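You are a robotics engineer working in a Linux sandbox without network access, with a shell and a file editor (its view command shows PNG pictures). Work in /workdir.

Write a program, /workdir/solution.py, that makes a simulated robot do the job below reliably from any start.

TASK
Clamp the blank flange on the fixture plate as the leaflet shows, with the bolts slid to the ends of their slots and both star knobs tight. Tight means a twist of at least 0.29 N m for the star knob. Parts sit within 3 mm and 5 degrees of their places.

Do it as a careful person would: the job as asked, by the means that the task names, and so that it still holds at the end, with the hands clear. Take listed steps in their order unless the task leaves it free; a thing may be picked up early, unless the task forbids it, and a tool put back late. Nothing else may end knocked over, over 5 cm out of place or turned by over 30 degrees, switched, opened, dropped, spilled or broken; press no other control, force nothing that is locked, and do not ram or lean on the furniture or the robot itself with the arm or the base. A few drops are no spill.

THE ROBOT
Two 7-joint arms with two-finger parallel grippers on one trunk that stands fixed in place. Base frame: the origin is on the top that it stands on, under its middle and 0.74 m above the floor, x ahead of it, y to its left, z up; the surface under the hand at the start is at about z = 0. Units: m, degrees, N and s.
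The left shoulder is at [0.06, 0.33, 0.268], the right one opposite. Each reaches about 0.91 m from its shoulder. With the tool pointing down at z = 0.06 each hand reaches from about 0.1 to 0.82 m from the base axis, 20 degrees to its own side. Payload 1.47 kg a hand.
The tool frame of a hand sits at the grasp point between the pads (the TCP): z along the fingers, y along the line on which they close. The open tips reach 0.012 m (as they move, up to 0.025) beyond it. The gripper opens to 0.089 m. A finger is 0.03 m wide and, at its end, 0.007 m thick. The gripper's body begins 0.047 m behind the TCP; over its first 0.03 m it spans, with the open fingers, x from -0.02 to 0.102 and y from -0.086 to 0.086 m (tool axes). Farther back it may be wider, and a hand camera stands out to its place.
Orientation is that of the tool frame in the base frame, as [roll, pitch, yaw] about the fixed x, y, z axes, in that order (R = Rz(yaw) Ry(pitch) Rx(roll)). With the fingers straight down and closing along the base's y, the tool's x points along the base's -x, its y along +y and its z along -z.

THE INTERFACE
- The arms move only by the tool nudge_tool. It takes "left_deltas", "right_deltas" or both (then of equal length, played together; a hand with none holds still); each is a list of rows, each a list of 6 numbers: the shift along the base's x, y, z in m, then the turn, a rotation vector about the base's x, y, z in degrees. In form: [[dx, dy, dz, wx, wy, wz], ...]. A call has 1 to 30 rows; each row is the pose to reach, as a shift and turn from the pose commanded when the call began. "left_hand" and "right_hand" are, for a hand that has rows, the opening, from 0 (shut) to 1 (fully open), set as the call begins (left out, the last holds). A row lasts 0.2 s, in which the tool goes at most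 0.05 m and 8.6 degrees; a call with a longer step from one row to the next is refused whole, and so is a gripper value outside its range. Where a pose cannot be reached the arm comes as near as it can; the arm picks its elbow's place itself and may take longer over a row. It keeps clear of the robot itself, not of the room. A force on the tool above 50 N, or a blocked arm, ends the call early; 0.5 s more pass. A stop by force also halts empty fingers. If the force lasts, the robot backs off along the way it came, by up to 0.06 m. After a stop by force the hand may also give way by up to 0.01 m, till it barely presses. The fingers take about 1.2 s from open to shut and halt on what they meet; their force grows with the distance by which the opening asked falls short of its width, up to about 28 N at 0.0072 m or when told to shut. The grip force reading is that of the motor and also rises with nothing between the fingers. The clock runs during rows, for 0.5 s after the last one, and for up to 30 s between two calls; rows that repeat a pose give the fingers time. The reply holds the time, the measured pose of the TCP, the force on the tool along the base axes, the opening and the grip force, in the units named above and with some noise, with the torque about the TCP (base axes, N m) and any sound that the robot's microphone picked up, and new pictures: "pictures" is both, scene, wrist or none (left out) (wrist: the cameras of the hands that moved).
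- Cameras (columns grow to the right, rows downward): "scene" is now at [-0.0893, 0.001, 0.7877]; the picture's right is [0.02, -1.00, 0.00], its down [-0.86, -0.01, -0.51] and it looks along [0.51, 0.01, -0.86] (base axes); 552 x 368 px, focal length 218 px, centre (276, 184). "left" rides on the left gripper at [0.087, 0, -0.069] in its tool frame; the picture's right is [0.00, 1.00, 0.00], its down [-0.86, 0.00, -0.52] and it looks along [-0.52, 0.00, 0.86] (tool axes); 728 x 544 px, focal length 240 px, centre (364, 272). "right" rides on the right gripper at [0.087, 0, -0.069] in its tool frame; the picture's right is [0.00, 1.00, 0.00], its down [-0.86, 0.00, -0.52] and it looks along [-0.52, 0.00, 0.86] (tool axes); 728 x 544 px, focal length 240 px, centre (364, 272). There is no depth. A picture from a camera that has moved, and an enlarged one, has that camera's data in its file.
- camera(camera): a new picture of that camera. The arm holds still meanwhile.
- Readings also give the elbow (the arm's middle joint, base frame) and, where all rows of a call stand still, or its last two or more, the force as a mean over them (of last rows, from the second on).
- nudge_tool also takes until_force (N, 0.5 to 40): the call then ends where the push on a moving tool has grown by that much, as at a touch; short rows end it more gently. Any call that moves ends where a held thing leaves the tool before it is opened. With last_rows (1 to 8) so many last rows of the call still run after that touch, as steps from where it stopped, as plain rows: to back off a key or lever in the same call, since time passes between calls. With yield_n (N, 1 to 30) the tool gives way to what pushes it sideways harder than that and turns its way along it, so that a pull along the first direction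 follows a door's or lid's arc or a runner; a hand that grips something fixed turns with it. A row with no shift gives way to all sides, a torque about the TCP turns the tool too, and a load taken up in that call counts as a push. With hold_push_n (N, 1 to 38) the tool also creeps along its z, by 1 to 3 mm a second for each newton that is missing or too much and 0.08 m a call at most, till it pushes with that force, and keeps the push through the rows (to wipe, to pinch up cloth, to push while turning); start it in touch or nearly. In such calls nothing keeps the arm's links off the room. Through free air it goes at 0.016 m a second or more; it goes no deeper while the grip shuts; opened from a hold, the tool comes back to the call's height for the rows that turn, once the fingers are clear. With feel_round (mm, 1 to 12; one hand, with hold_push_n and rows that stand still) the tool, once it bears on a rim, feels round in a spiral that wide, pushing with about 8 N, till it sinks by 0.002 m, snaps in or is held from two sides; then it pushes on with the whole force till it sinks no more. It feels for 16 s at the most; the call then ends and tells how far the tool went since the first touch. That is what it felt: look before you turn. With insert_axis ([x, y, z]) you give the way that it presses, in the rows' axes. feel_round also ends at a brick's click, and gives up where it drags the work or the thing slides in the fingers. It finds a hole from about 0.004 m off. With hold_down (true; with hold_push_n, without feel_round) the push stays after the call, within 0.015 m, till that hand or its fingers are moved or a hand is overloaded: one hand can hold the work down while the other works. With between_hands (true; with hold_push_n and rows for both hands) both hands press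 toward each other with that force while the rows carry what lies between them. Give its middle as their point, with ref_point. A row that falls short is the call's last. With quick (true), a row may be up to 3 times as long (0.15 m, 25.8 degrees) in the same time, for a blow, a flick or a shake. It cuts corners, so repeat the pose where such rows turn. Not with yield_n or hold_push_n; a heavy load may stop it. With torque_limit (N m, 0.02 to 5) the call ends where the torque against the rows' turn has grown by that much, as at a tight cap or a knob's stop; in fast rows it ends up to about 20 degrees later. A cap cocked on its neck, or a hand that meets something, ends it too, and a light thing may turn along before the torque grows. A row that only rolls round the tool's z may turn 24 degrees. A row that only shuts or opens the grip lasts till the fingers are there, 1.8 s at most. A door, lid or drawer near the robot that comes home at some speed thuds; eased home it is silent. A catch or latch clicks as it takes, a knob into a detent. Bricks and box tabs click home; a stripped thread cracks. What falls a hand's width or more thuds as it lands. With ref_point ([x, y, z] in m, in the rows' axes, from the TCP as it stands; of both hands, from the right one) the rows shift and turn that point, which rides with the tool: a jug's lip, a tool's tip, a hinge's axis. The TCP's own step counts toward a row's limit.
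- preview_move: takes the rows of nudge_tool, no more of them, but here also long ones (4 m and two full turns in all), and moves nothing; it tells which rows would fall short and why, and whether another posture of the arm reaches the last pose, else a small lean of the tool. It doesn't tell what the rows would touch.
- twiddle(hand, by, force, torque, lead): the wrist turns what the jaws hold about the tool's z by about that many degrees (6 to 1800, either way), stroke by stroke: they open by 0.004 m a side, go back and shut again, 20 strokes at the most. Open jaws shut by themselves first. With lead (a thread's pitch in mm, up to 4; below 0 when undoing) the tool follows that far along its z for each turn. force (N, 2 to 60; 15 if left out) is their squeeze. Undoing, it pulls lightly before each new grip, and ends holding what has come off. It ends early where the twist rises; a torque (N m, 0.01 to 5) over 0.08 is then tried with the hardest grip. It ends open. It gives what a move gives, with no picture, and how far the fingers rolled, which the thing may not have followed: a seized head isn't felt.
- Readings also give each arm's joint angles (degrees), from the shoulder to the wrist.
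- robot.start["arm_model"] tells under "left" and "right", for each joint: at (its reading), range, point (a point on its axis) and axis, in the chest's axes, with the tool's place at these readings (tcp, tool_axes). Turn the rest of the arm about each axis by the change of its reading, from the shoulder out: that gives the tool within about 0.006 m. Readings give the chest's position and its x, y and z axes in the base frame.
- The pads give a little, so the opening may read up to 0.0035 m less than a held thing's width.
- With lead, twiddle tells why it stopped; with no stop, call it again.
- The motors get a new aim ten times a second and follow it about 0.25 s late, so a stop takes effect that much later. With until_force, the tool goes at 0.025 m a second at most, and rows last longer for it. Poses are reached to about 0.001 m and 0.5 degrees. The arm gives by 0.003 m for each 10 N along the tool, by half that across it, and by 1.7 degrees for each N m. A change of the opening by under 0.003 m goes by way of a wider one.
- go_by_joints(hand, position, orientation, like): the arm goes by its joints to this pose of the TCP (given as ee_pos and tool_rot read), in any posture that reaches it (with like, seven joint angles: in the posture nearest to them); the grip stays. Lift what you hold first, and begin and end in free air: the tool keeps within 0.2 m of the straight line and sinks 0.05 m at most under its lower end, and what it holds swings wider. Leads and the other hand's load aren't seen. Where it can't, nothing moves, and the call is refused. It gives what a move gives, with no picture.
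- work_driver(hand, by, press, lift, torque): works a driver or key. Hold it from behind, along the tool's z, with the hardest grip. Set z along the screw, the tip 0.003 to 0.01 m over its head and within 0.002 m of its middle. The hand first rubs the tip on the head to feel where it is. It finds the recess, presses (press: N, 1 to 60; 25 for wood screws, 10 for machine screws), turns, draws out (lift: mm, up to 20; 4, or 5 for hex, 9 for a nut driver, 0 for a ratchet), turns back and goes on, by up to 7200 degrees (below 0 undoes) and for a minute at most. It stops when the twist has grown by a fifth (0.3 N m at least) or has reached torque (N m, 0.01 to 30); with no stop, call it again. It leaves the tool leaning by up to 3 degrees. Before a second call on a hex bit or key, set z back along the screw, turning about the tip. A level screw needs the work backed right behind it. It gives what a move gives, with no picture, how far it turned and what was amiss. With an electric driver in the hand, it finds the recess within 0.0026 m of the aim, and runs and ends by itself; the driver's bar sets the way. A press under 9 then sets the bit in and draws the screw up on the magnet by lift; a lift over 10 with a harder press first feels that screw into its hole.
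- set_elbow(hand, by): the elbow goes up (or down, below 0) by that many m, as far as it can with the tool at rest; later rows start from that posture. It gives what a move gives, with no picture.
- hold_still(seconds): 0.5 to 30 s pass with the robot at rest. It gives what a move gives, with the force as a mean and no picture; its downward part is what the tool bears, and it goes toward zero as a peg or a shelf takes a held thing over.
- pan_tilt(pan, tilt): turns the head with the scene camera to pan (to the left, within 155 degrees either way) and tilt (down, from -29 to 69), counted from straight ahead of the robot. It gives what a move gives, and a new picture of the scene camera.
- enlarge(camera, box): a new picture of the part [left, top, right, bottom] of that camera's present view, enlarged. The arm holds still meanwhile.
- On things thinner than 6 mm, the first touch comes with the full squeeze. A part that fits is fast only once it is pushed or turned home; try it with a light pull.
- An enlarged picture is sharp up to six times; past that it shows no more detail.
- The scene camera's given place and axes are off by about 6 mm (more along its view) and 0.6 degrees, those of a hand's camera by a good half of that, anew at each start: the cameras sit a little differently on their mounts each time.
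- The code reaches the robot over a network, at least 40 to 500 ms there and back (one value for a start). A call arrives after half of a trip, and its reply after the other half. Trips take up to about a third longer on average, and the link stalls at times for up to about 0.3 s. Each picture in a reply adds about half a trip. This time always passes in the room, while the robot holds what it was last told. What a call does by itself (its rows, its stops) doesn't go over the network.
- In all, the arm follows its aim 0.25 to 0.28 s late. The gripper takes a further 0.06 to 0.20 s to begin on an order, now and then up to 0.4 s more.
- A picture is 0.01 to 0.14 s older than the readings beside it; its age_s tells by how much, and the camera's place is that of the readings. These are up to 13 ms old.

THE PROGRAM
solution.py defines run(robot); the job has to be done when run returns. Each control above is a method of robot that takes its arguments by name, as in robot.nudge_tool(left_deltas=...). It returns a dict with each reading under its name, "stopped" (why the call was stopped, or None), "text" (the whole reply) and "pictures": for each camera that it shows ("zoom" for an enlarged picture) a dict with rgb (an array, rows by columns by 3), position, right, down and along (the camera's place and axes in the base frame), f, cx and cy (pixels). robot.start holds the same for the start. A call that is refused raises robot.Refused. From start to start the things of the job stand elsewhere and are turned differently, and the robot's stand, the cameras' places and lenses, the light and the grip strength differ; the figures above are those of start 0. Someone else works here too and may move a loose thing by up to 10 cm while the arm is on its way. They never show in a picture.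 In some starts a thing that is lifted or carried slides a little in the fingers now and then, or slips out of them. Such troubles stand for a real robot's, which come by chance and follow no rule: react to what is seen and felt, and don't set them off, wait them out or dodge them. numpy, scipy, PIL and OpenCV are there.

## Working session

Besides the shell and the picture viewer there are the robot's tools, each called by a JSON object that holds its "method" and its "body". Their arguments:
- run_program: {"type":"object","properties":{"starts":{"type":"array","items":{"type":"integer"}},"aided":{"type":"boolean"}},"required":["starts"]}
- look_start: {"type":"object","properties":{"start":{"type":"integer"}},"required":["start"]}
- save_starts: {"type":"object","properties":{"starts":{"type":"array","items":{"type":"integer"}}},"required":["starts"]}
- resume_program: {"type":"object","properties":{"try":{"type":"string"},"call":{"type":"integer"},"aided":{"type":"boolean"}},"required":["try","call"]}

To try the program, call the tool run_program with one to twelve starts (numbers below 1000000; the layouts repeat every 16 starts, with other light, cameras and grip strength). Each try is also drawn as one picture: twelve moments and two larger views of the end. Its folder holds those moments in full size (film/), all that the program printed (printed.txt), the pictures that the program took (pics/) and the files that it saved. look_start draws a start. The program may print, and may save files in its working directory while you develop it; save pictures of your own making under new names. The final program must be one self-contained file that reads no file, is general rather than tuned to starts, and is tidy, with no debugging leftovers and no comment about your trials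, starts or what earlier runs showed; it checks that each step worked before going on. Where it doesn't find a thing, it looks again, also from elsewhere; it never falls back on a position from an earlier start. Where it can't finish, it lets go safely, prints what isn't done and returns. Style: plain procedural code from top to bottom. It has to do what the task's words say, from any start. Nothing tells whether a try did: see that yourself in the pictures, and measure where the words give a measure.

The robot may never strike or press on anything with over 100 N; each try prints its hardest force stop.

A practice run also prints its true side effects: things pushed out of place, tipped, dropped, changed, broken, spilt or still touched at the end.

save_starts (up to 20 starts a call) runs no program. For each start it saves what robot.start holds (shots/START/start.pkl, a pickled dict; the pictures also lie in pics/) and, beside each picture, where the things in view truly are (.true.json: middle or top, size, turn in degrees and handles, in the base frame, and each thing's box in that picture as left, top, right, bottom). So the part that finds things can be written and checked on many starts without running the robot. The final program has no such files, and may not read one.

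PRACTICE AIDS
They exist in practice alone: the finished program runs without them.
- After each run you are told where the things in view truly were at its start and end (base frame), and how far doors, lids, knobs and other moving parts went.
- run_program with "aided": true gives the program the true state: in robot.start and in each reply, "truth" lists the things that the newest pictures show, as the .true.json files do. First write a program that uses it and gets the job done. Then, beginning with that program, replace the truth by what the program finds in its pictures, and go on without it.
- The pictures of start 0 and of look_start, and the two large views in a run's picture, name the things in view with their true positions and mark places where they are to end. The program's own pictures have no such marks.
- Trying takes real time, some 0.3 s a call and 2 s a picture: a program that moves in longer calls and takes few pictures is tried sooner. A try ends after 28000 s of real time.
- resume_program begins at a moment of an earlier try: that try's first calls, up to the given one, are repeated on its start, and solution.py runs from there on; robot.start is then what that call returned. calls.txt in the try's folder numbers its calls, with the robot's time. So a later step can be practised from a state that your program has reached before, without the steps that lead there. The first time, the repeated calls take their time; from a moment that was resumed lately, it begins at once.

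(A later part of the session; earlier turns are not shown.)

```bash
cd /workdir; cat src/30_vision.py src/35_find.py
```

```text
# ---------------------------------------------------------------- pictures

MOUNT = frame((0.087, 0, -0.069), (0, -31.16, 0)) @ frame(turn=(0, 0, 90))


def view_of(picture, pose, screens=()):
    """A picture made ready for measuring; screens are the (hull, pose) that may hide things in it."""
    image = cv2.GaussianBlur(np.sqrt(picture['rgb'].astype(np.float32)), (0, 0), 0.7)
    return dict(image=image, pose=pose, f=picture['f'], centre=np.array([picture['cx'], picture['cy']]) - 0.5,
                screens=list(screens), fields={}, table=None)


def project(view, points):
    x, y, z = view['pose'][:3, :3].T @ (points.reshape(-1, 3).T - view['pose'][:3, 3:])
    scale = view['f'] / np.maximum(z, MM)
    return np.stack([x * scale + view['centre'][0], y * scale + view['centre'][1]], 1).reshape(*points.shape[:-1], 2)


def in_picture(view, pixels, border=3):
    return ((pixels > border) & (pixels < np.array(view['image'].shape[1::-1]) - 1 - border)).all(-1)


def pixels_per_metre(view, point):
    return view['f'] / max(0.03, (point - view['pose'][:3, 3]) @ view['pose'][:3, 2])


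def sample(image, pixels):
    pixels = pixels.astype(np.float32)
    return cv2.remap(image, pixels[..., 0], pixels[..., 1], cv2.INTER_LINEAR, borderMode=cv2.BORDER_REPLICATE)


def in_sight(view, points):
    """Which points are in the picture with no screen before them."""
    seen = in_picture(view, project(view, points))
    for body, place in view['screens']:
        back = inverse(place)
        local, eye = apply(back, points), apply(back, view['pose'][:3, 3])
        doubtful = seen & crossed(body['box'], local, eye)[0]
        if doubtful.any():
            seen[doubtful] = ~crossed(body, local[doubtful], eye).any(0)
    return seen


def unhidden(model, pose, view, rows):
    """Those rows of a model's edges or skin that neither the model itself nor a screen hides."""
    hidden = crossed(model, rows[:, :3], apply(inverse(pose), view['pose'][:3, 3]))
    rows = rows[~(hidden & (np.arange(len(hidden))[:, None] != rows[:, -1])).any(0)]
    return rows[in_sight(view, apply(pose, rows[:, :3]))]


def facing_edges(model, pose, view):
    """The outlines and creases of a model that are turned toward the camera."""
    edges = model['edges']
    rays = apply(inverse(pose), view['pose'][:3, 3]) - edges[:, :3]
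    front_a, front_b = (rays * edges[:, 6:9]).sum(1) > 0, (rays * edges[:, 9:12]).sum(1) > 0
    return edges[(front_a != front_b) | (front_a & (edges[:, 12] > 0))]


def drawn_edges(edges, pose, view):
    """The pixel, the direction and the length in pixels of each piece of edge."""
    pixels = project(view, apply(pose, edges[:, :3]))
    runs = project(view, apply(pose, edges[:, :3] + edges[:, 3:6])) - pixels
    return pixels, unit(runs), np.linalg.norm(runs, axis=1)


def edge_field(view, blur):
    """Where the picture has edges and how they run, spread over about blur pixels; 128 is none, 50 off it a full one."""
    level = max(0, round(2 * np.log2(blur)))
    if level not in view['fields']:
        blur = 2 ** (level / 2)
        image = cv2.GaussianBlur(view['image'], (0, 0), blur / 3)
        dx, dy = (cv2.Sobel(image, -1, *order, scale=1 / 8) for order in ((1, 0), (0, 1)))
        along, across = (dx * dx - dy * dy).sum(2), 2 * (dx * dy).sum(2)
        power = np.hypot(along, across) + 1e-9
        width = np.hypot(1.2, blur / 3)
        ridge = (power / cv2.dilate(power, np.ones((2 * round(width) + 1,) * 2))) ** 2
        weight = ridge / (power + (0.25 / width) ** 2) * np.hypot(1, 2 * blur / width)
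        field = cv2.GaussianBlur(np.dstack([along * weight, across * weight]), (0, 0), blur)
        view['fields'][level] = (field * 50 + 128.5).clip(0, 255).astype(np.uint8)
    return view['fields'][level]


def edge_scores(model, pose, view, shifts, tolerance):
    """The share of a model's edges that the picture shows, for each shift of the model."""
    edges = unhidden(model, pose, view, facing_edges(model, pose, view))
    if len(edges) < 10:
        return np.zeros(len(shifts))
    edges = edges[::1 + len(edges) // 250]
    _, runs, lengths = drawn_edges(edges, pose, view)
    field = edge_field(view, tolerance * pixels_per_metre(view, apply(pose, model['middle'])))
    found = (sample(field, project(view, apply(pose, edges[:, :3]) + shifts[:, None])) - 128.0) / 50
    agreement = found[..., 0] * (runs[:, 1] ** 2 - runs[:, 0] ** 2) - found[..., 1] * 2 * runs[:, 0] * runs[:, 1]
    return np.minimum(agreement, 1) @ lengths / lengths.sum()


def colours(view):
    """For each colour, how well each pixel has it (0 to 255); measured against the table's colour, which cancels the cast."""
    if 'colours' not in view['fields']:
        def ramp(values, none, full):
            return np.clip((values - none) / (full - none), 0, 1)

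        red, green, blue = np.moveaxis(2 * np.log((view['image'] + 0.5) / (view['table'] + 0.5)), 2, 0)
        cold, grey = blue - red, ramp(blue - green, 0.42, 0.34) * ramp(blue - red, -0.1, -0.04)
        shares = {
            STEEL: ramp(cold, 0.05, 0.13) * ramp(cold, 0.36, 0.28) * ramp(green, -1.1, -0.7),
            DARK: ramp(0.4 * green - cold, -0.35, -0.5) * grey,
            RED: ramp(red - green, 0.25, 0.45) * ramp(blue - green, -0.4, -0.2),
            GOLD: ramp(blue - green, -0.15, -0.35),
            BLUE: ramp(blue - green, 0.34, 0.42)}
        view['fields']['colours'] = {colour: (share * 255).astype(np.uint8) for colour, share in shares.items()}
    return view['fields']['colours']


def facing_skin(model, pose, view):
    """The visible points of a model's faces, and how squarely the camera sees each."""
    eye, skin = apply(inverse(pose), view['pose'][:3, 3]), model['skin'][::1 + len(model['skin']) // 400]
    skin = skin[(unit(eye - skin[:, :3]) * skin[:, 3:6]).sum(1) > 0.2]
    seen = unhidden(model, pose, view, skin)
    return seen, (unit(eye - seen[:, :3]) * seen[:, 3:6]).sum(1)


def colour_scores(model, pose, view, shifts):
    """The share of a model's main colour that the picture shows, for each shift of the model."""
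    skin, weights = facing_skin(model, pose, view)
    weights = weights * (skin[:, 6] == model['colour']) * (0.05 + (skin[:, 3:6] @ pose[2, :3]).clip(0))
    if not weights.any():
        return np.zeros(len(shifts))
    return sample(colours(view)[model['colour']], project(view, apply(pose, skin[:, :3]) + shifts[:, None])) @ weights / weights.sum() / 255


def match_scores(model, pose, view, shifts, tolerance):
    """How well edges and, where the table's colour is known, colours agree with a model."""
    scores = edge_scores(model, pose, view, shifts, tolerance)
    return scores if view['table'] is None else scores * (0.25 + 0.75 * colour_scores(model, pose, view, shifts))


def match(model, pose, views, tolerance):
    return np.mean([match_scores(model, pose, view, np.zeros((1, 3)), tolerance)[0] for view in views])


def level_shifts(reach_x, reach_y, step):
    xs, ys = (np.arange(-round(reach / step), round(reach / step) + 1) * step for reach in (reach_x, reach_y))
    return np.array([(x, y, 0) for x in xs for y in ys])


def best_match(model, poses, views, shifts, tolerance):
    """Of some poses, each under all shifts, the one whose edges the pictures show best; and its score."""
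    scores = np.array([np.mean([match_scores(model, pose, view, shifts, tolerance) for view in views], 0) for pose in poses])
    i, j = np.unravel_index(scores.argmax(), scores.shape)
    return shifted(poses[i], shifts[j]), scores[i, j]


def nearest_edges(model, pose, view, reach):
    """A model's visible edge points, with the picture's edge next to each: points, pixels, normals, weights."""
    edges = unhidden(model, pose, view, facing_edges(model, pose, view))
    if not len(edges):
        return np.zeros((0, 3)), np.zeros((0, 2)), np.zeros((0, 2)), np.zeros(0)
    pixels, runs, lengths = drawn_edges(edges, pose, view)
    normals = np.c_[-runs[:, 1], runs[:, 0]]
    reach = max(1.5, reach * pixels_per_metre(view, apply(pose, model['middle'])))
    offsets = np.arange(-round(2 * reach) - 2, round(2 * reach) + 3) / 2
    lines = pixels[:, None] + normals[:, None] * offsets[:, None]
    profiles = np.mean([sample(view['image'], lines + runs[:, None] * aside) for aside in (-1.5, 0, 1.5)], 0)
    slopes = np.linalg.norm(profiles[:, 2:] - profiles[:, :-2], axis=2)
    before, middle, after, offsets = slopes[:, :-2], slopes[:, 1:-1], slopes[:, 2:], offsets[2:-2]
    peaks = (middle >= after) & (middle > before) & (middle > 0.15)
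    best = np.arange(len(edges)), (peaks * np.sqrt(middle) * np.exp(-(offsets / reach) ** 2)).argmax(1)
    fine = (before[best] - after[best]) / (4 * (before[best] - 2 * middle[best] + after[best]) - 1e-9)
    found = pixels + normals * (offsets[best[1]] + fine.clip(-0.5, 0.5))[:, None]
    return edges[:, :3], found, normals, peaks[best] * lengths / lengths.mean()


def solve(misses, weights, scales, values, spreads):
    """Robust least squares: the values with the smallest misses, each expected within its spread of zero."""
    first = misses(values)
    slopes = np.transpose([(misses(values + step) - first) / step.sum() for step in np.diag(spreads) * 0.001])
    change = np.zeros(len(values))
    for _ in range(8):
        trust = weights / (scales ** 2 + (first + slopes @ change) ** 2) / 20
        change = -np.linalg.solve(slopes.T @ (slopes * trust[:, None]) + np.diag(spreads ** -2.0),
                                  slopes.T @ (trust * first) + values / spreads ** 2)
    return values + change


def fit(model, pose, views, spreads, axes=np.eye(3), reaches=(3, 2, 1.2, 0.8)):
    """Moves a model until its edges lie on those of the pictures.

    The spreads tell how far it may shift along the axes (mm) and turn about them (degrees)."""
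    pivot = frame(apply(pose, model['middle']))
    pivot[:3, :3] = axes

    def moved(values):
        return pivot @ frame(values[:3] * MM, values[3:]) @ inverse(pivot) @ pose

    def misses(values):
        return np.concatenate([((project(view, apply(moved(values), points)) - pixels) * normals).sum(1)
                               for view, (points, pixels, normals, _) in zip(views, found)])

    values = np.zeros(6)
    for reach in reaches:
        found = [nearest_edges(model, moved(values), view, reach * MM) for view in views]
        scales = np.concatenate([np.full(len(edges[0]), max(0.4, reach * MM / 4 * pixels_per_metre(view, pivot[:3, 3])))
                                 for view, edges in zip(views, found)])
        values = solve(misses, np.concatenate([edges[3] for edges in found]), scales, values, np.maximum(spreads, 1e-3))
    return moved(values)


# ---------------------------------------------------------------- recognising

USUAL_SCORE = dict(bolt=0.47, post=0.43)
SURE, SHOWS = 0.65, 0.33


def calibrate(plate, views):
    """The plate's pose and both cameras' places on the hands, from hand pictures that show the plate."""
    model = MODELS['plate']

    def placed(values):
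        return shifted(plate, np.r_[values[12:14] * MM, 0]) @ frame(turn=UP * values[14])

    def mounts(values):
        return {hand: MOUNT @ frame(errors[:3] * MM, errors[3:]) for hand, errors in zip(HANDS, values[:12].reshape(2, 6))}

    def corrected(values):
        mount = mounts(values)
        return [dict(view, pose=view['tool'] @ mount[view['hand']]) for view in views]

    def misses(values):
        pose = placed(values)
        return np.concatenate([((project(view, apply(pose, points)) - pixels) * normals).sum(1)
                               for view, (points, pixels, normals, _) in zip(corrected(values), found)])

    views = [view for view in views if in_sight(view, apply(plate, model['skin'][::10, :3])).mean() > 0.4]
    guesses = [best_match(model, [plate], [view], level_shifts(0.036, 0.036, 0.003), 0.004)[0] for view in views]
    found = [nearest_edges(model, fit(model, guess, [view], [8, 8, 8, 1, 1, 1.5], reaches=(6, 4, 3)), view, 2 * MM)
             for guess, view in zip(guesses, views)]
    values, spreads = np.zeros(15), np.array([5, 5, 5, 0.6, 0.6, 0.6] * 2 + [20, 20, 2])
    for reach in (3, 2, 1.5, 1, 1):
        values = solve(misses, np.concatenate([edges[3] for edges in found]), 0.2 + reach / 4, values, spreads)
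        found = [nearest_edges(model, placed(values), view, reach * MM) for view in corrected(values)]
    return placed(values), mounts(values), match(model, placed(values), corrected(values), 1.5 * MM)


def table_colour(views, plate):
    ground = apply(plate, level_shifts(0.2, 0.45, 0.02) + UP * MM)
    return np.median(np.concatenate([sample(view['image'], project(view, ground)[None])[0, in_sight(view, ground)] for view in views]), 0)


def colour_votes(views, cells):
    """For each colour and each cell of the table, how well the pictures agree that a thing of that colour is there."""
    votes, total = np.zeros((5, *cells.shape)), 0.0
    for view in views:
        seen = in_sight(view, cells.reshape(-1, 3) + UP * 0.012).reshape(cells.shape[:2])
        weights = seen / ((cells - view['pose'][:3, 3]) ** 2).sum(2)
        total = total + weights
        for level, height in enumerate((0.008, 0.015, 0.03)):
            pixels = project(view, cells + UP * height)
            for colour, image in colours(view).items():
                votes[colour, ..., level] += sample(image, pixels) * weights / 255
    return votes.max(3) / (total + 1)


def share_seen(view, model, pose):
    """How much of the side of a model that faces a camera is in its picture."""
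    skin = model['skin'][::1 + len(model['skin']) // 80]
    skin = skin[((apply(inverse(pose), view['pose'][:3, 3]) - skin[:, :3]) * skin[:, 3:6]).sum(1) > 0]
    return in_sight(view, apply(pose, skin[:, :3])).sum() / max(len(skin), 1)


def best_views(views, model, pose, count):
    """Pictures that show much of a model, from near and from different sides."""
    rays = np.array([view['pose'][:3, 3] - apply(pose, model['middle']) for view in views]).reshape(-1, 3)
    shares = np.array([share_seen(view, model, pose) for view in views])
    worths, chosen = (shares > 0.35) * shares ** 2 * [view['f'] for view in views] / np.linalg.norm(rays, axis=1), []
    while len(chosen) < count and worths.any():
        best = worths.argmax()
        chosen.append(views[best])
        worths *= np.minimum(np.linalg.norm(unit(rays) - unit(rays[best]), axis=1) / 0.8, 1)
    return chosen


def examine(name, poses, views, reach):
    """The best fit of a resting part near some poses, and its score."""
    model = MODELS[name]
    views = best_views(views, model, poses[0], 4)
    if not views:
        return poses[0], 0.0
    pose, _ = best_match(model, poses, views, level_shifts(reach, reach, reach / 8), max(0.002, reach / 7))
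    pose = fit(model, pose, views, [3, 3, 0, 0, 0, 8], reaches=(max(3, reach / 7 / MM), 2, 1.2, 0.8))
    usual = USUAL_SCORE.get(name, 0.65) * (0.7 if lean_of(pose) > 15 else 1)
    return pose, match(model, pose, views, 0.002) / usual


def among(view, things):
    """The same picture, with some things as further screens."""
    return dict(view, screens=view['screens'] + [(MODELS[thing['name']], thing['pose']) for thing in things])


def room_at(things, points):
    """How far each point is from the nearest thing."""
    return np.min([gaps(MODELS[thing['name']], apply(inverse(thing['pose']), points)) for thing in things], 0)


def has_room(things, part):
    """Whether a part can be where it seems to be, without standing in other things."""
    model = MODELS[part['name']]
    rooms = room_at(things, apply(part['pose'], np.r_[[model['middle']], model['skin'][:, :3]]))
    return rooms[0] > 0.003 and rooms.min() > -0.004


def ledges(things, views, colour):
    """Points some 24 mm apart on the open, level faces of some things, where the pictures show a colour over them."""
    points = np.concatenate([apply(thing['pose'], skin[skin[:, 5] > 0.99, :3]) for thing in things for skin in [MODELS[thing['name']]['skin']]])
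    points = points[(room_at(things, points + UP * 0.004) > 0.003) & (colour_votes(views, points[None])[colour, 0] > 0.55)]
    return points[np.unique((points / (0.024, 0.024, 0.005)).round(), axis=0, return_index=True)[1]]


def settle(model, pose, views):
    """Tips and shifts a model step by step to where the pictures show it best, since a dropped part may lean on something."""
    steps = np.array(list(itertools.product(range(-2, 3), repeat=3))) / 2
    for tolerance in np.repeat([0.004, 0.002, 0.001], 4):
        middle = frame(apply(pose, model['middle']))
        turns = np.r_[[0 * UP], np.eye(3), -np.eye(3)] * np.degrees(1.5 * tolerance / model['radius'])
        pose, score = best_match(model, [middle @ frame(turn=turn) @ inverse(middle) @ pose for turn in turns], views, steps * tolerance, tolerance)
    return pose, score


def detect(views, known, wanted, middle, reach, fallen=False):
    """Finds the wanted numbers of parts on a stretch of the table, apart from the known things."""
    views = [among(view, known) for view in views]
    cells = (level_shifts(*reach, 0.004) + middle * [1, 1, 0]).reshape(2 * round(reach[0] / 0.004) + 1, -1, 3)
    votes, found = colour_votes(views, cells), []
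    for names in (('holder', 'flange', 'knob', 'plug', 'strap'), ('bolt', 'post', 'washer')):
        options = []
        for name in (name for name in names if wanted.get(name)):
            model, rests = MODELS[name], resting_poses(name, fallen)
            size = np.hypot(*apply(rests[0], model['corners']).T[:2]).max()
            marked = votes[model['colour']] > 0.55
            marked[marked] = room_at(known + found, cells[marked] + UP * 0.007) > 0.003
            near, wide = (ndimage.gaussian_filter(marked * votes[model['colour']], size / scale) for scale in (0.009, 0.003))
            heat = near - wide
            peaks = (heat == ndimage.maximum_filter(heat, 7)) & (heat > 0.12)
            for seed in cells[peaks][np.argsort(-heat[peaks])[:16]]:
                pose, score = examine(name, [shifted(pose, seed) for pose in rests], views, max(0.016, size / 3))
                options.append(dict(name=name, pose=pose, score=score))
        for part in sorted(options, key=lambda part: -part['score']):
            needed = sum(other['name'] == part['name'] for other in found) < wanted[part['name']]
            if needed and part['score'] > 0.35 and has_room(known + found, part):
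                found.append(part)
    return found
```

```bash
cd /workdir; cat src/40_kin.py src/50_motion.py src/60_survey.py
```

```text
# ---------------------------------------------------------------- the arms

def about(axis, degrees):
    """Rotation matrices about the y (1) or z (2) axis, for any array of angles."""
    i, j = (axis + 1) % 3, (axis + 2) % 3
    angle = np.radians(degrees)
    matrix = np.zeros(np.shape(angle) + (3, 3))
    matrix[..., axis, axis] = 1
    matrix[..., i, i] = matrix[..., j, j] = np.cos(angle)
    matrix[..., j, i], matrix[..., i, j] = np.sin(angle), -np.sin(angle)
    return matrix


def arm_model(start, hand):
    """An arm's links as they lie with all joints at zero, where the axes are z and y in turn."""
    given = start['arm_model'][hand]
    pose, points, signs = frame(start['chest position']), [], []
    for point, axis, angle in zip(np.array(given['point']), unit(given['axis']), given['at']):
        points.append(apply(pose, point))
        signs.append(np.sign((pose[:3, :3] @ axis).sum()))
        pose = pose @ frame(point) @ frame(turn=-angle * axis) @ frame(-point)
    return dict(shoulder=points[0], upper=points[3] - points[0], fore=points[4] - points[3],
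                hand=apply(pose, given['tcp']) - points[4], signs=np.array(signs), limits=np.array(given['range']))


def arm_chain(arm, joints):
    """Shoulder, elbow, wrist and the tool's pose at joint angles (one set or an array of them)."""
    angles = np.asarray(joints) * arm['signs']
    links = list(itertools.accumulate((about(2 - i % 2, angles[..., i]) for i in range(7)), np.matmul))
    elbow = arm['shoulder'] + links[2] @ arm['upper']
    wrist = elbow + links[3] @ arm['fore']
    tool = np.tile(np.eye(4), angles.shape[:-1] + (1, 1))
    tool[..., :3, :3], tool[..., :3, 3] = links[6] @ about(2, 180), wrist + links[5] @ arm['hand']
    return elbow, wrist, tool


def posture(arm, pose):
    """The joint angles for a tool pose with the elbow upright over the arm's line; None if out of reach."""
    last = np.arange(-166.0, 167, 2)
    hand = pose[:3, :3] @ about(2, -last - 180)
    wrist = pose[:3, 3] - hand @ arm['hand'] - arm['shoulder']
    upper, fore = np.linalg.norm(arm['upper']), np.linalg.norm(arm['fore'])
    cosine = ((wrist ** 2).sum(1) - upper ** 2 - fore ** 2) / (2 * upper * fore)
    bend = np.degrees(np.arccos(cosine.clip(-1, 1)) + np.arctan2(*arm['upper'][::2]) - np.arctan2(*arm['fore'][::2]))
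    bent = arm['upper'] + about(1, bend) @ arm['fore']
    heading = np.degrees(np.arctan2(wrist[:, 1], wrist[:, 0]))
    pitch = np.degrees(np.arctan2(np.hypot(*wrist.T[:2]), wrist[:, 2]) - np.arctan2(bent[:, 0], bent[:, 2]))
    end = (about(2, heading) @ about(1, pitch + bend)).transpose(0, 2, 1) @ hand
    twist, nod = np.degrees([np.arctan2(-end[:, 0, 1], end[:, 1, 1]), np.arctan2(-end[:, 2, 0], end[:, 2, 2])])
    rows, miss = np.c_[heading, pitch, 0 * last, bend, twist, nod, last] * arm['signs'], end[:, 2, 1]
    usable = ((rows > arm['limits'][:, 0] + 3) & (rows < arm['limits'][:, 1] - 3)).all(1)
    usable &= (cosine < 0.95) & (abs(rows[:, 4]) < 110) & (rows[:, 5] > 8)
    roots = np.flatnonzero((miss[:-1] * miss[1:] <= 0) & usable[:-1] & usable[1:])
    found = [rows[i] + (rows[i + 1] - rows[i]) * miss[i] / (miss[i] - miss[i + 1]) for i in roots]
    return min(found, key=lambda angles: abs(angles[4]), default=None)


# ---------------------------------------------------------------- moving

HANDS = ('left', 'right')
INWARD = {'left': -1, 'right': 1}
FULLY_OPEN = 0.089
CLEAR_HEIGHT = 0.095
SNAG = 16


class Stuck(Exception):
    """The job can't go on."""


class Trouble(Stuck):
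    """A step that did not work, and may be tried again."""


def lost(part):
    """Marks a part for a new search, and gives the trouble to raise."""
    part['lost'] = True
    return Trouble(f'the {part["name"]} is not where it was')


def other_hand(hand):
    return HANDS[1 - HANDS.index(hand)]


def call(job, control, **arguments):
    reply = getattr(job['robot'], control)(**arguments)
    job['now'].update(reply)
    return reply


def reading(job, hand, name):
    return np.array(job['now'][f'{hand}_{name}'], float)


def tool_pose(job, hand):
    pose = frame(reading(job, hand, 'ee_pos'))
    pose[:3, :3] = Rotation.from_euler('xyz', reading(job, hand, 'tool_rot'), degrees=True).as_matrix()
    return pose


def opening_of(job, hand):
    return float(reading(job, hand, 'gripper_width'))


def row_to(job, hand, pose):
    here = tool_pose(job, hand)
    return np.r_[pose[:3, 3] - here[:3, 3], turn_of(pose @ inverse(here))]


def nudge(job, hand, row, rows=1, **options):
    """Plays a shift and turn in equal rows; tells whether the call ran to its end."""
    deltas = [(np.array(row, float) * (k + 1) / rows).tolist() for k in range(rows)]
    return call(job, 'nudge_tool', **{f'{hand}_deltas': deltas}, **options)['stopped'] is None


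def glide(job, hand, pose, step=0.02, **options):
    """Moves the tool in a straight line."""
    row = row_to(job, hand, pose)
    rows = max(np.linalg.norm(row[:3]) / step, np.linalg.norm(row[3:]) / 6)
    return nudge(job, hand, row, int(np.clip(np.ceil(rows), 1, 30)), **options)


def set_fingers(job, hand, opening):
    for _ in range(3):
        if nudge(job, hand, np.zeros(6), **{f'{hand}_hand': min(1.0, opening / FULLY_OPEN)}):
            return


def swing(job, hand, pose, angles):
    """Moves the arm evenly by its joints; tells whether it got there.

    A wide arc is cut in two, since the robot would take another way that stays nearer to the straight line."""
    here, halfway = tool_pose(job, hand), (reading(job, hand, 'joint angles') + angles) / 2
    midway = arm_chain(job['arms'][hand], halfway)[2]
    if np.allclose(pose, here, atol=0.0004):
        return True
    if np.linalg.norm((midway - (here + pose) / 2)[:3, 3]) > 0.13:
        return swing(job, hand, midway, halfway) and swing(job, hand, pose, angles)
    orientation = Rotation.from_matrix(pose[:3, :3]).as_euler('xyz', degrees=True)
    try:
        call(job, 'go_by_joints', hand=hand, position=pose[:3, 3].tolist(), orientation=orientation.tolist(), like=angles.tolist())
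    except job['robot'].Refused:
        return False
    check_hold(job)
    return np.linalg.norm(row_to(job, hand, pose)[:3]) < 4 * MM


def around(job, hand, radius, heading, height, yaw=0.0, pitch=0.0):
    """A tool pose by its distance and heading (inward from ahead) from the arm's own axis."""
    axis = frame(job['arms'][hand]['shoulder'] * [1, 1, 0], (0, 0, heading * INWARD[hand]))
    return axis @ pointing_down((radius, 0, height), yaw) @ frame(turn=(0, pitch, 0))


def bearing(job, hand, point):
    """A point's distance and heading from an arm's own axis."""
    out = point[:2] - job['arms'][hand]['shoulder'][:2]
    return np.linalg.norm(out), np.degrees(np.arctan2(out[1], out[0])) * INWARD[hand]


def obstacles(things):
    """Points all over some things."""
    return np.concatenate([apply(thing['pose'], MODELS[thing['name']]['skin'][:, :3]) for thing in things])


def clearance(body, pose, cloud):
    """How far a hull stays from the points of a cloud, up to 0.03 m."""
    corners = apply(pose, body['corners'])
    near = cloud[((cloud > corners.min(0) - 0.03) & (cloud < corners.max(0) + 0.03)).all(1)]
    return gaps(body, apply(inverse(pose), near)).min(initial=0.03)


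def lowest(body, pose):
    return apply(pose, body['corners'])[:, 2].min()


def apart(body, pose, other):
    """How far any corner of a hull lies apart in two poses."""
    return np.linalg.norm(apply(pose - other, body['corners']), axis=1).max()


def carried(job, hand):
    """The hulls that ride with a tool, each with its pose in the tool frame."""
    bodies = [(gripper_shape(round(opening_of(job, hand) / MM)), np.eye(4))]
    if job['held'] is not None and job['held']['hand'] == hand:
        bodies.append((MODELS[job['held']['part']['name']], inverse(job['held']['grip'])))
    return bodies


def underside(job, hand, pose):
    """The height of the lowest thing that rides with a tool at a pose."""
    return min(lowest(body, pose @ grasp) for body, grasp in carried(job, hand))


def surroundings(job):
    """Points all over everything but the held part."""
    return obstacles(others(job, job['held'] and job['held']['part']))


def arm_clearance(job, elbow, wrist, tool):
    """How far the forearm and the wrist stay from the leaflet, the only tall thing."""
    links = np.r_[np.linspace(elbow, wrist, 10), np.linspace(wrist, apply(tool, (0, 0, -0.2)), 4)]
    return min([gaps(MODELS['leaflet'], apply(inverse(thing['pose']), links)).min() - 0.06
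                for thing in job['things'] if thing['name'] == 'leaflet'], default=1.0)


def room_for(job, hand, elbow, wrist, tool, cloud):
    """How far an arm and what rides with its tool stay from the table and from all things."""
    return min(arm_clearance(job, elbow, wrist, tool), underside(job, hand, tool),
               *(clearance(body, tool @ grasp, cloud) for body, grasp in carried(job, hand)))


def way_is_clear(job, hand, postures):
    """Whether the arm passes everything when its joints go evenly from one posture to the next; near the ends it may be tight."""
    angles = np.concatenate([np.linspace(a, b, 3 + int(abs((b - a) * [1, 1, 1, 1, 0.5, 0.5, 0.2]).max() / 1.5))
                             for a, b in zip(postures, postures[1:])])
    (elbows, wrists, tools), cloud = arm_chain(job['arms'][hand], angles), surroundings(job)

    def room(i, rise=0.0):
        return room_for(job, hand, elbows[i], wrists[i], shifted(tools[i], UP * rise), cloud)

    end_rooms = np.array([min(room(i), max(0.005, min(room(i, rise) for rise in (0.02, 0.04, 0.06)))) for i in (0, -1)])
    for i, tool in enumerate(tools):
        aside = np.linalg.norm(tools[[0, -1], :2, 3] - tool[:2, 3], axis=1)
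        too_low = underside(job, hand, tool) < CLEAR_HEIGHT - 0.01 and aside.min() > 0.05
        if too_low or room(i) < min(0.018, *(end_rooms - 0.002 + 0.15 * aside)):
            return False
    return True


def raised(job, hand, pose, height):
    """The pose drawn back and up till all that rides with the tool is at that height, and kept within reach."""
    back = UP - pose[:3, 2]
    pose = shifted(pose, back / back[2] * max(height - underside(job, hand, pose), 0))
    out = (pose[:3, 3] - job['arms'][hand]['shoulder']) * [1, 1, 0]
    nearer = [shifted(pose, unit(out) * shift * np.sign(0.4 - np.linalg.norm(out))) for shift in np.arange(0, 0.2, 0.02)]
    return next((option for option in nearer if posture(job['arms'][hand], option) is not None), pose)


def draw_up(job, hand, rise):
    """Raises the tool, backward and away from the arm's base, or aside from that if it leaves more room; tells whether it went freely."""
    tool, bodies, cloud = tool_pose(job, hand), carried(job, hand), np.r_[surroundings(job), job['keep_off']]
    out = (tool[:3, 3] - job['arms'][hand]['shoulder']) * [1, 1, 0]
    usual = (UP - 0.6 * tool[:3, 2] * [1, 1, 0]) * rise + unit(out) * max(0.0, 0.115 - np.linalg.norm(out))

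    def worth(shift):
        rooms = [min(0.01 * share, *(clearance(body, shifted(tool, shift * share) @ grasp, cloud) for body, grasp in bodies))
                 for share in (0.25, 0.5, 1)]
        return sum(rooms) - 0.1 * np.linalg.norm(shift - usual)

    return glide(job, hand, shifted(tool, max(usual + level_shifts(0.024, 0.024, 0.008), key=worth)), step=0.005, until_force=SNAG)


def ways(job, hand, pose):
    """Lists of poses that may lead to a pose: straight there, then ever higher, then away from the mast or near the arm's axis."""
    yield [pose]
    here, axis = tool_pose(job, hand), frame(job['arms'][hand]['shoulder'])
    levels = [(height, raised(job, hand, here, height), raised(job, hand, pose, height)) for height in (CLEAR_HEIGHT, 0.125, 0.16, 0.22, 0.3)]
    for _, up, over in levels:
        yield from ([up, pose], [over, pose], [up, over, pose])
    outward = axis @ frame(turn=UP * -40 * INWARD[hand]) @ inverse(axis)
    headings = [min(bearing(job, hand, end[:3, 3])[1], 65) for end in (here, pose)]
    for height, up, over in levels:
        for radius in (0.36, 0.26):
            yield [up, *(raised(job, hand, around(job, hand, radius, heading, 0), height) for heading in headings), over, pose]
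        yield [up, outward @ up, outward @ over, over, pose]


def travel(job, hand, pose, margin=0.012):
    """Takes the tool through free air to a pose that has this much room; tells whether it got there."""
    angles = posture(job['arms'][hand], pose)
    if angles is None or room_for(job, hand, *arm_chain(job['arms'][hand], angles), surroundings(job)) < margin:
        return False
    if other_hand(hand) not in job['parked']:
        park(job, other_hand(hand))
    job['parked'].discard(hand)
    return follow_a_way(job, hand, pose)


def clear_ways(job, hand, pose):
    """The ways to a pose that pass everything, each as its poses with their joint angles."""
    for way in ways(job, hand, pose):
        postures = [posture(job['arms'][hand], point) for point in way]
        if all(angles is not None for angles in postures) and way_is_clear(job, hand, [reading(job, hand, 'joint angles'), *postures]):
            yield zip(way, postures)


def follow_a_way(job, hand, pose):
    """Tries the clear ways in turn; seeks new ones where one breaks off midway, and from higher up where none starts."""
    for _ in range(12):
        before = tool_pose(job, hand)
        for way in clear_ways(job, hand, pose):
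            if all(swing(job, hand, point, angles) for point, angles in way):
                return True
            if not np.allclose(before, tool_pose(job, hand), atol=0.002):
                break
        else:
            if underside(job, hand, before) > 0.26:
                return False
            draw_up(job, hand, 0.05)
            check_hold(job)
    return False


def ready_fingers(job, hand, opening):
    """Sets the fingers for a new task, high enough to touch nothing by it."""
    if opening > opening_of(job, hand) + 0.002:
        follow_a_way(job, hand, raised(job, hand, tool_pose(job, hand), 0.115))
    set_fingers(job, hand, opening)


def check_hold(job):
    """Notices when the held part has left the fingers."""
    held = job['held']
    if held is None:
        return
    if 'left the tool' in str(job['now'].get('stopped')) or opening_of(job, held['hand']) < width_of(held['part']['name']) - 0.005:
        held['part']['pose'], job['held'] = held_pose(job), None
        raise lost(held['part'])


def held_pose(job):
    return tool_pose(job, job['held']['hand']) @ inverse(job['held']['grip'])


def park(job, hand):
    """Takes an arm out of the way, to its own side."""
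    if not follow_a_way(job, hand, around(job, hand, 0.4, -75, 0.33)):
        raise Trouble(f'the {hand} arm finds no way to its side')
    job['parked'].add(hand)


# ---------------------------------------------------------------- looking

def hand_view(job, hand, point=None, half_width=None):
    """A picture of a hand's camera; given a point, an enlarged one that shows half_width to its sides."""
    tool = tool_pose(job, hand)
    pose, lens = tool @ job['mounts'][hand], job['robot'].start['pictures'][hand]
    if point is None:
        picture = call(job, 'camera', camera=hand)['pictures'][hand]
    else:
        size, local = np.array(lens['rgb'].shape[1::-1]), apply(inverse(pose), point)
        half = size / size[1] * np.clip(half_width * lens['f'] / local[2], size[1] / 12, size[1] / 2)
        middle = np.clip(local[:2] / local[2] * lens['f'] + (lens['cx'], lens['cy']), half, size - half)
        picture = call(job, 'enlarge', camera=hand, box=np.r_[middle - half, middle + half].tolist())['pictures']['zoom']
    fingers = gripper_shape(round(opening_of(job, hand) / MM), with_camera=False)
    return dict(view_of(picture, pose, [(fingers, tool)]), hand=hand, tool=tool, **job['tints'][hand])


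def scene_view(picture):
    pose = frame(picture['position'])
    pose[:3, :3] = Rotation.from_matrix(np.c_[picture['right'], picture['down'], picture['along']]).as_matrix()
    return view_of(picture, pose)


def middle_of(thing):
    return apply(thing['pose'], MODELS[thing['name']]['middle'])


def others(job, *left_out):
    return [thing for thing in job['things'] if not any(thing is other for other in left_out)]


def clear_the_view(job):
    """Lifts both hands over the leaflet's height, opens them and takes them to the sides."""
    for hand in HANDS:
        here = tool_pose(job, hand)
        glide(job, hand, shifted(here, UP * max(0.0, 0.33 - here[2, 3])), **{f'{hand}_hand': 1.0})
    for hand in sorted(HANDS, key=lambda hand: tool_pose(job, hand)[1, 3] * INWARD[hand]):
        park(job, hand)


def find_standing(name, view, middles, reach, yaws):
    """Where a large thing stands in a picture of the scene camera, and how well it matches."""
    model, shifts = MODELS[name], level_shifts(*reach, 0.006)
    guesses = [best_match(model, [frame(middle, UP * yaw) for yaw in yaws], [view], shifts, 0.007)[0] for middle in middles]
    poses = [fit(model, guess, [view], [8, 8, 0, 0, 0, 4], reaches=(10, 7, 5)) for guess in guesses]
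    return max(((pose, match(model, pose, [view], 0.004)) for pose in poses), key=lambda found: found[1])


def find_plate_and_leaflet(job):
    """The rough places of the plate and the leaflet, from the scene camera."""
    for pan, tilt in ((0, 56), (20, 62), (-20, 50), (0, 44)):
        view = scene_view(call(job, 'pan_tilt', pan=pan, tilt=tilt)['pictures']['scene'])
        plate, plate_score = find_standing('plate', view, [(0.35, y, 0) for y in np.linspace(-0.4, 0.4, 5)], (0.16, 0.1), range(-20, 21, 4))
        behind = [apply(plate, (0.3, y, 0)) for y in np.linspace(-0.3, 0.3, 5)]
        leaflet, leaflet_score = find_standing('leaflet', view, behind, (0.16, 0.08), range(-32, 33, 4))
        if plate_score > 0.24 and leaflet_score > 0.35:
            job['plate'], job['leaflet'] = dict(name='plate', pose=plate), dict(name='leaflet', pose=leaflet)
            job['things'] += [job['plate'], job['leaflet']]
            return
    raise Trouble('the plate and the leaflet are not to be seen')


def nearer_hand(job, point):
    return min(HANDS, key=lambda hand: bearing(job, hand, point)[0])


def look_at_plate(job, hand, turn):
    """Close pictures of the plate from four sides."""
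    radius, heading = bearing(job, hand, job['plate']['pose'][:3, 3])
    return [hand_view(job, hand) for yaw in (-130, -45, 45, 130)
            if travel(job, hand, around(job, hand, np.clip(radius, 0.24, 0.64), heading, 0.105, yaw + turn))]


def look_over_table(job, hand, turn):
    """Pictures of the table from above, round an arm's axis."""
    stations = [(0.36, heading, 0.3, 0, 20) for heading in (70, 25, -20)] + [(0.24, heading, 0.19, 0, 5) for heading in (-35, 20, 75)]
    return [hand_view(job, hand) for radius, heading, *rest in stations
            if travel(job, hand, around(job, hand, radius, heading + turn, *rest))]


def look_at(job, point, half_width, count, height=0.14):
    """Pictures of a place from several sides, with the nearer hand."""
    hand = min(HANDS, key=lambda hand: bearing(job, hand, point)[0] - 0.2 * (hand not in job['parked']))
    radius, heading = bearing(job, hand, point)
    ready_fingers(job, hand, FULLY_OPEN)
    views = []
    for yaw, aside in ((-60, 0), (60, 0), (0, 0), (-120, 0), (120, 0), (-20, -20), (20, -35)):
        pose = around(job, hand, np.clip(radius, 0.22, 0.64), heading + aside, height, yaw)
        if len(views) < count and travel(job, hand, pose):
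            views.append(hand_view(job, hand, point, half_width))
    return views


def missing(job):
    """How many of each part are not found."""
    return {name: count - sum(thing['name'] == name for thing in job['things']) for name, count in COUNTS.items()}


def find_parts(job, views, middle, reach, fallen=False):
    """Adds the missing parts that some pictures show; a fallen or doubtful one gets a closer look first."""
    found = detect(views, job['things'], missing(job), middle, reach, fallen)
    job['things'] += found
    for part in found:
        if fallen or part['score'] < SURE:
            close = look_at(job, middle_of(part), 2.5 * MODELS[part['name']]['radius'], 2)
            views += close
            part['pose'], part['score'] = examine(part['name'], [part['pose']], [among(view, others(job, part)) for view in close], 0.008)
            if part['score'] < SURE:
                job['things'] = others(job, part)


def search_table(job, views, fallen=False):
    find_parts(job, views, apply(job['plate']['pose'], (0, -0.04, 0)), (0.34, 0.62), fallen)


def measure_on_plate(job, part, views):
    """Measures a part on the plate afresh, by its edges alone; gives the share of them that the pictures show."""
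    views = [dict(among(view, others(job, part)), table=None) for view in views]
    yaws = range(0, PERIODS['knob'], 10) if part['name'] == 'knob' else (0,)
    pose, _ = examine(part['name'], [part['pose'] @ frame(turn=UP * yaw) for yaw in yaws], views, 0.008)
    views = best_views(views, MODELS[part['name']], pose, 4)
    score = match(MODELS[part['name']], pose, views, 0.0008) if views else 0.0
    if score > SHOWS:
        part['pose'] = pose
    return score


def search_plate(job, name, seats):
    """Adds a missing part that has dropped into one of some seats, or onto the plate or what is fitted there."""
    model, fixture = MODELS[name], [job['plate'], *job['seated'].values()]
    views = [among(view, fixture) for view in look_at(job, middle_of(job['plate']), 0.2, 3, height=0.17)]
    guesses = [best_match(model, [shifted(pose, seed) for pose in resting_poses(name, fallen)], views, level_shifts(0.016, 0.016, 0.004), 0.004)
               for seed in ledges(fixture, views, model['colour']) for fallen in (False, True)]
    settled = [settle(model, pose, views)[0] for pose, _ in sorted(guesses, key=lambda guess: -guess[1])[:24]]
    poses = seats + [pose for pose in settled if has_room(job['things'], dict(name=name, pose=pose))]
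    for pose in sorted(poses, key=lambda pose: -match(model, pose, views, 0.001))[:2]:
        part = dict(name=name, pose=pose)
        if measure_on_plate(job, part, look_at(job, middle_of(part), model['radius'] + 0.025, 3, height=0.17)) > 0.45:
            job['things'].append(part)
            return


def survey(job):
    """Measures the plate and the cameras' mounts, and finds all loose things."""
    views = []
    for turn in (0, 20, -20):
        for hand in HANDS:
            views += look_at_plate(job, hand, turn) + look_over_table(job, hand, turn)
        plate, mounts, score = calibrate(job['plate']['pose'], views)
        if score < 0.4:
            continue
        job['plate']['pose'], job['mounts'] = plate, mounts
        for hand in HANDS:
            own = [view for view in views if view['hand'] == hand]
            for view in own:
                view['pose'] = view['tool'] @ mounts[hand]
            job['tints'][hand] = dict(table=table_colour([among(view, job['things']) for view in own], plate))
        measure_leaflet(job, views)
        views = [dict(view, **job['tints'][view['hand']]) for view in views]
        search_table(job, views)
        if not any(missing(job).values()):
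            return
    if not all(job['tints'].values()):
        raise Trouble('the plate could not be measured')


def measure_leaflet(job, views):
    model, pose = MODELS['leaflet'], job['leaflet']['pose']
    views = sorted((dict(view, table=None) for view in views), key=lambda view: -share_seen(view, model, pose))[:4]
    pose, _ = best_match(model, [pose @ frame(turn=UP * yaw) for yaw in range(-4, 5, 2)], views, level_shifts(0.04, 0.024, 0.004), 0.005)
    job['leaflet']['pose'] = fit(model, pose, views, [5, 5, 0, 0, 0, 2], reaches=(6, 4, 3))
```

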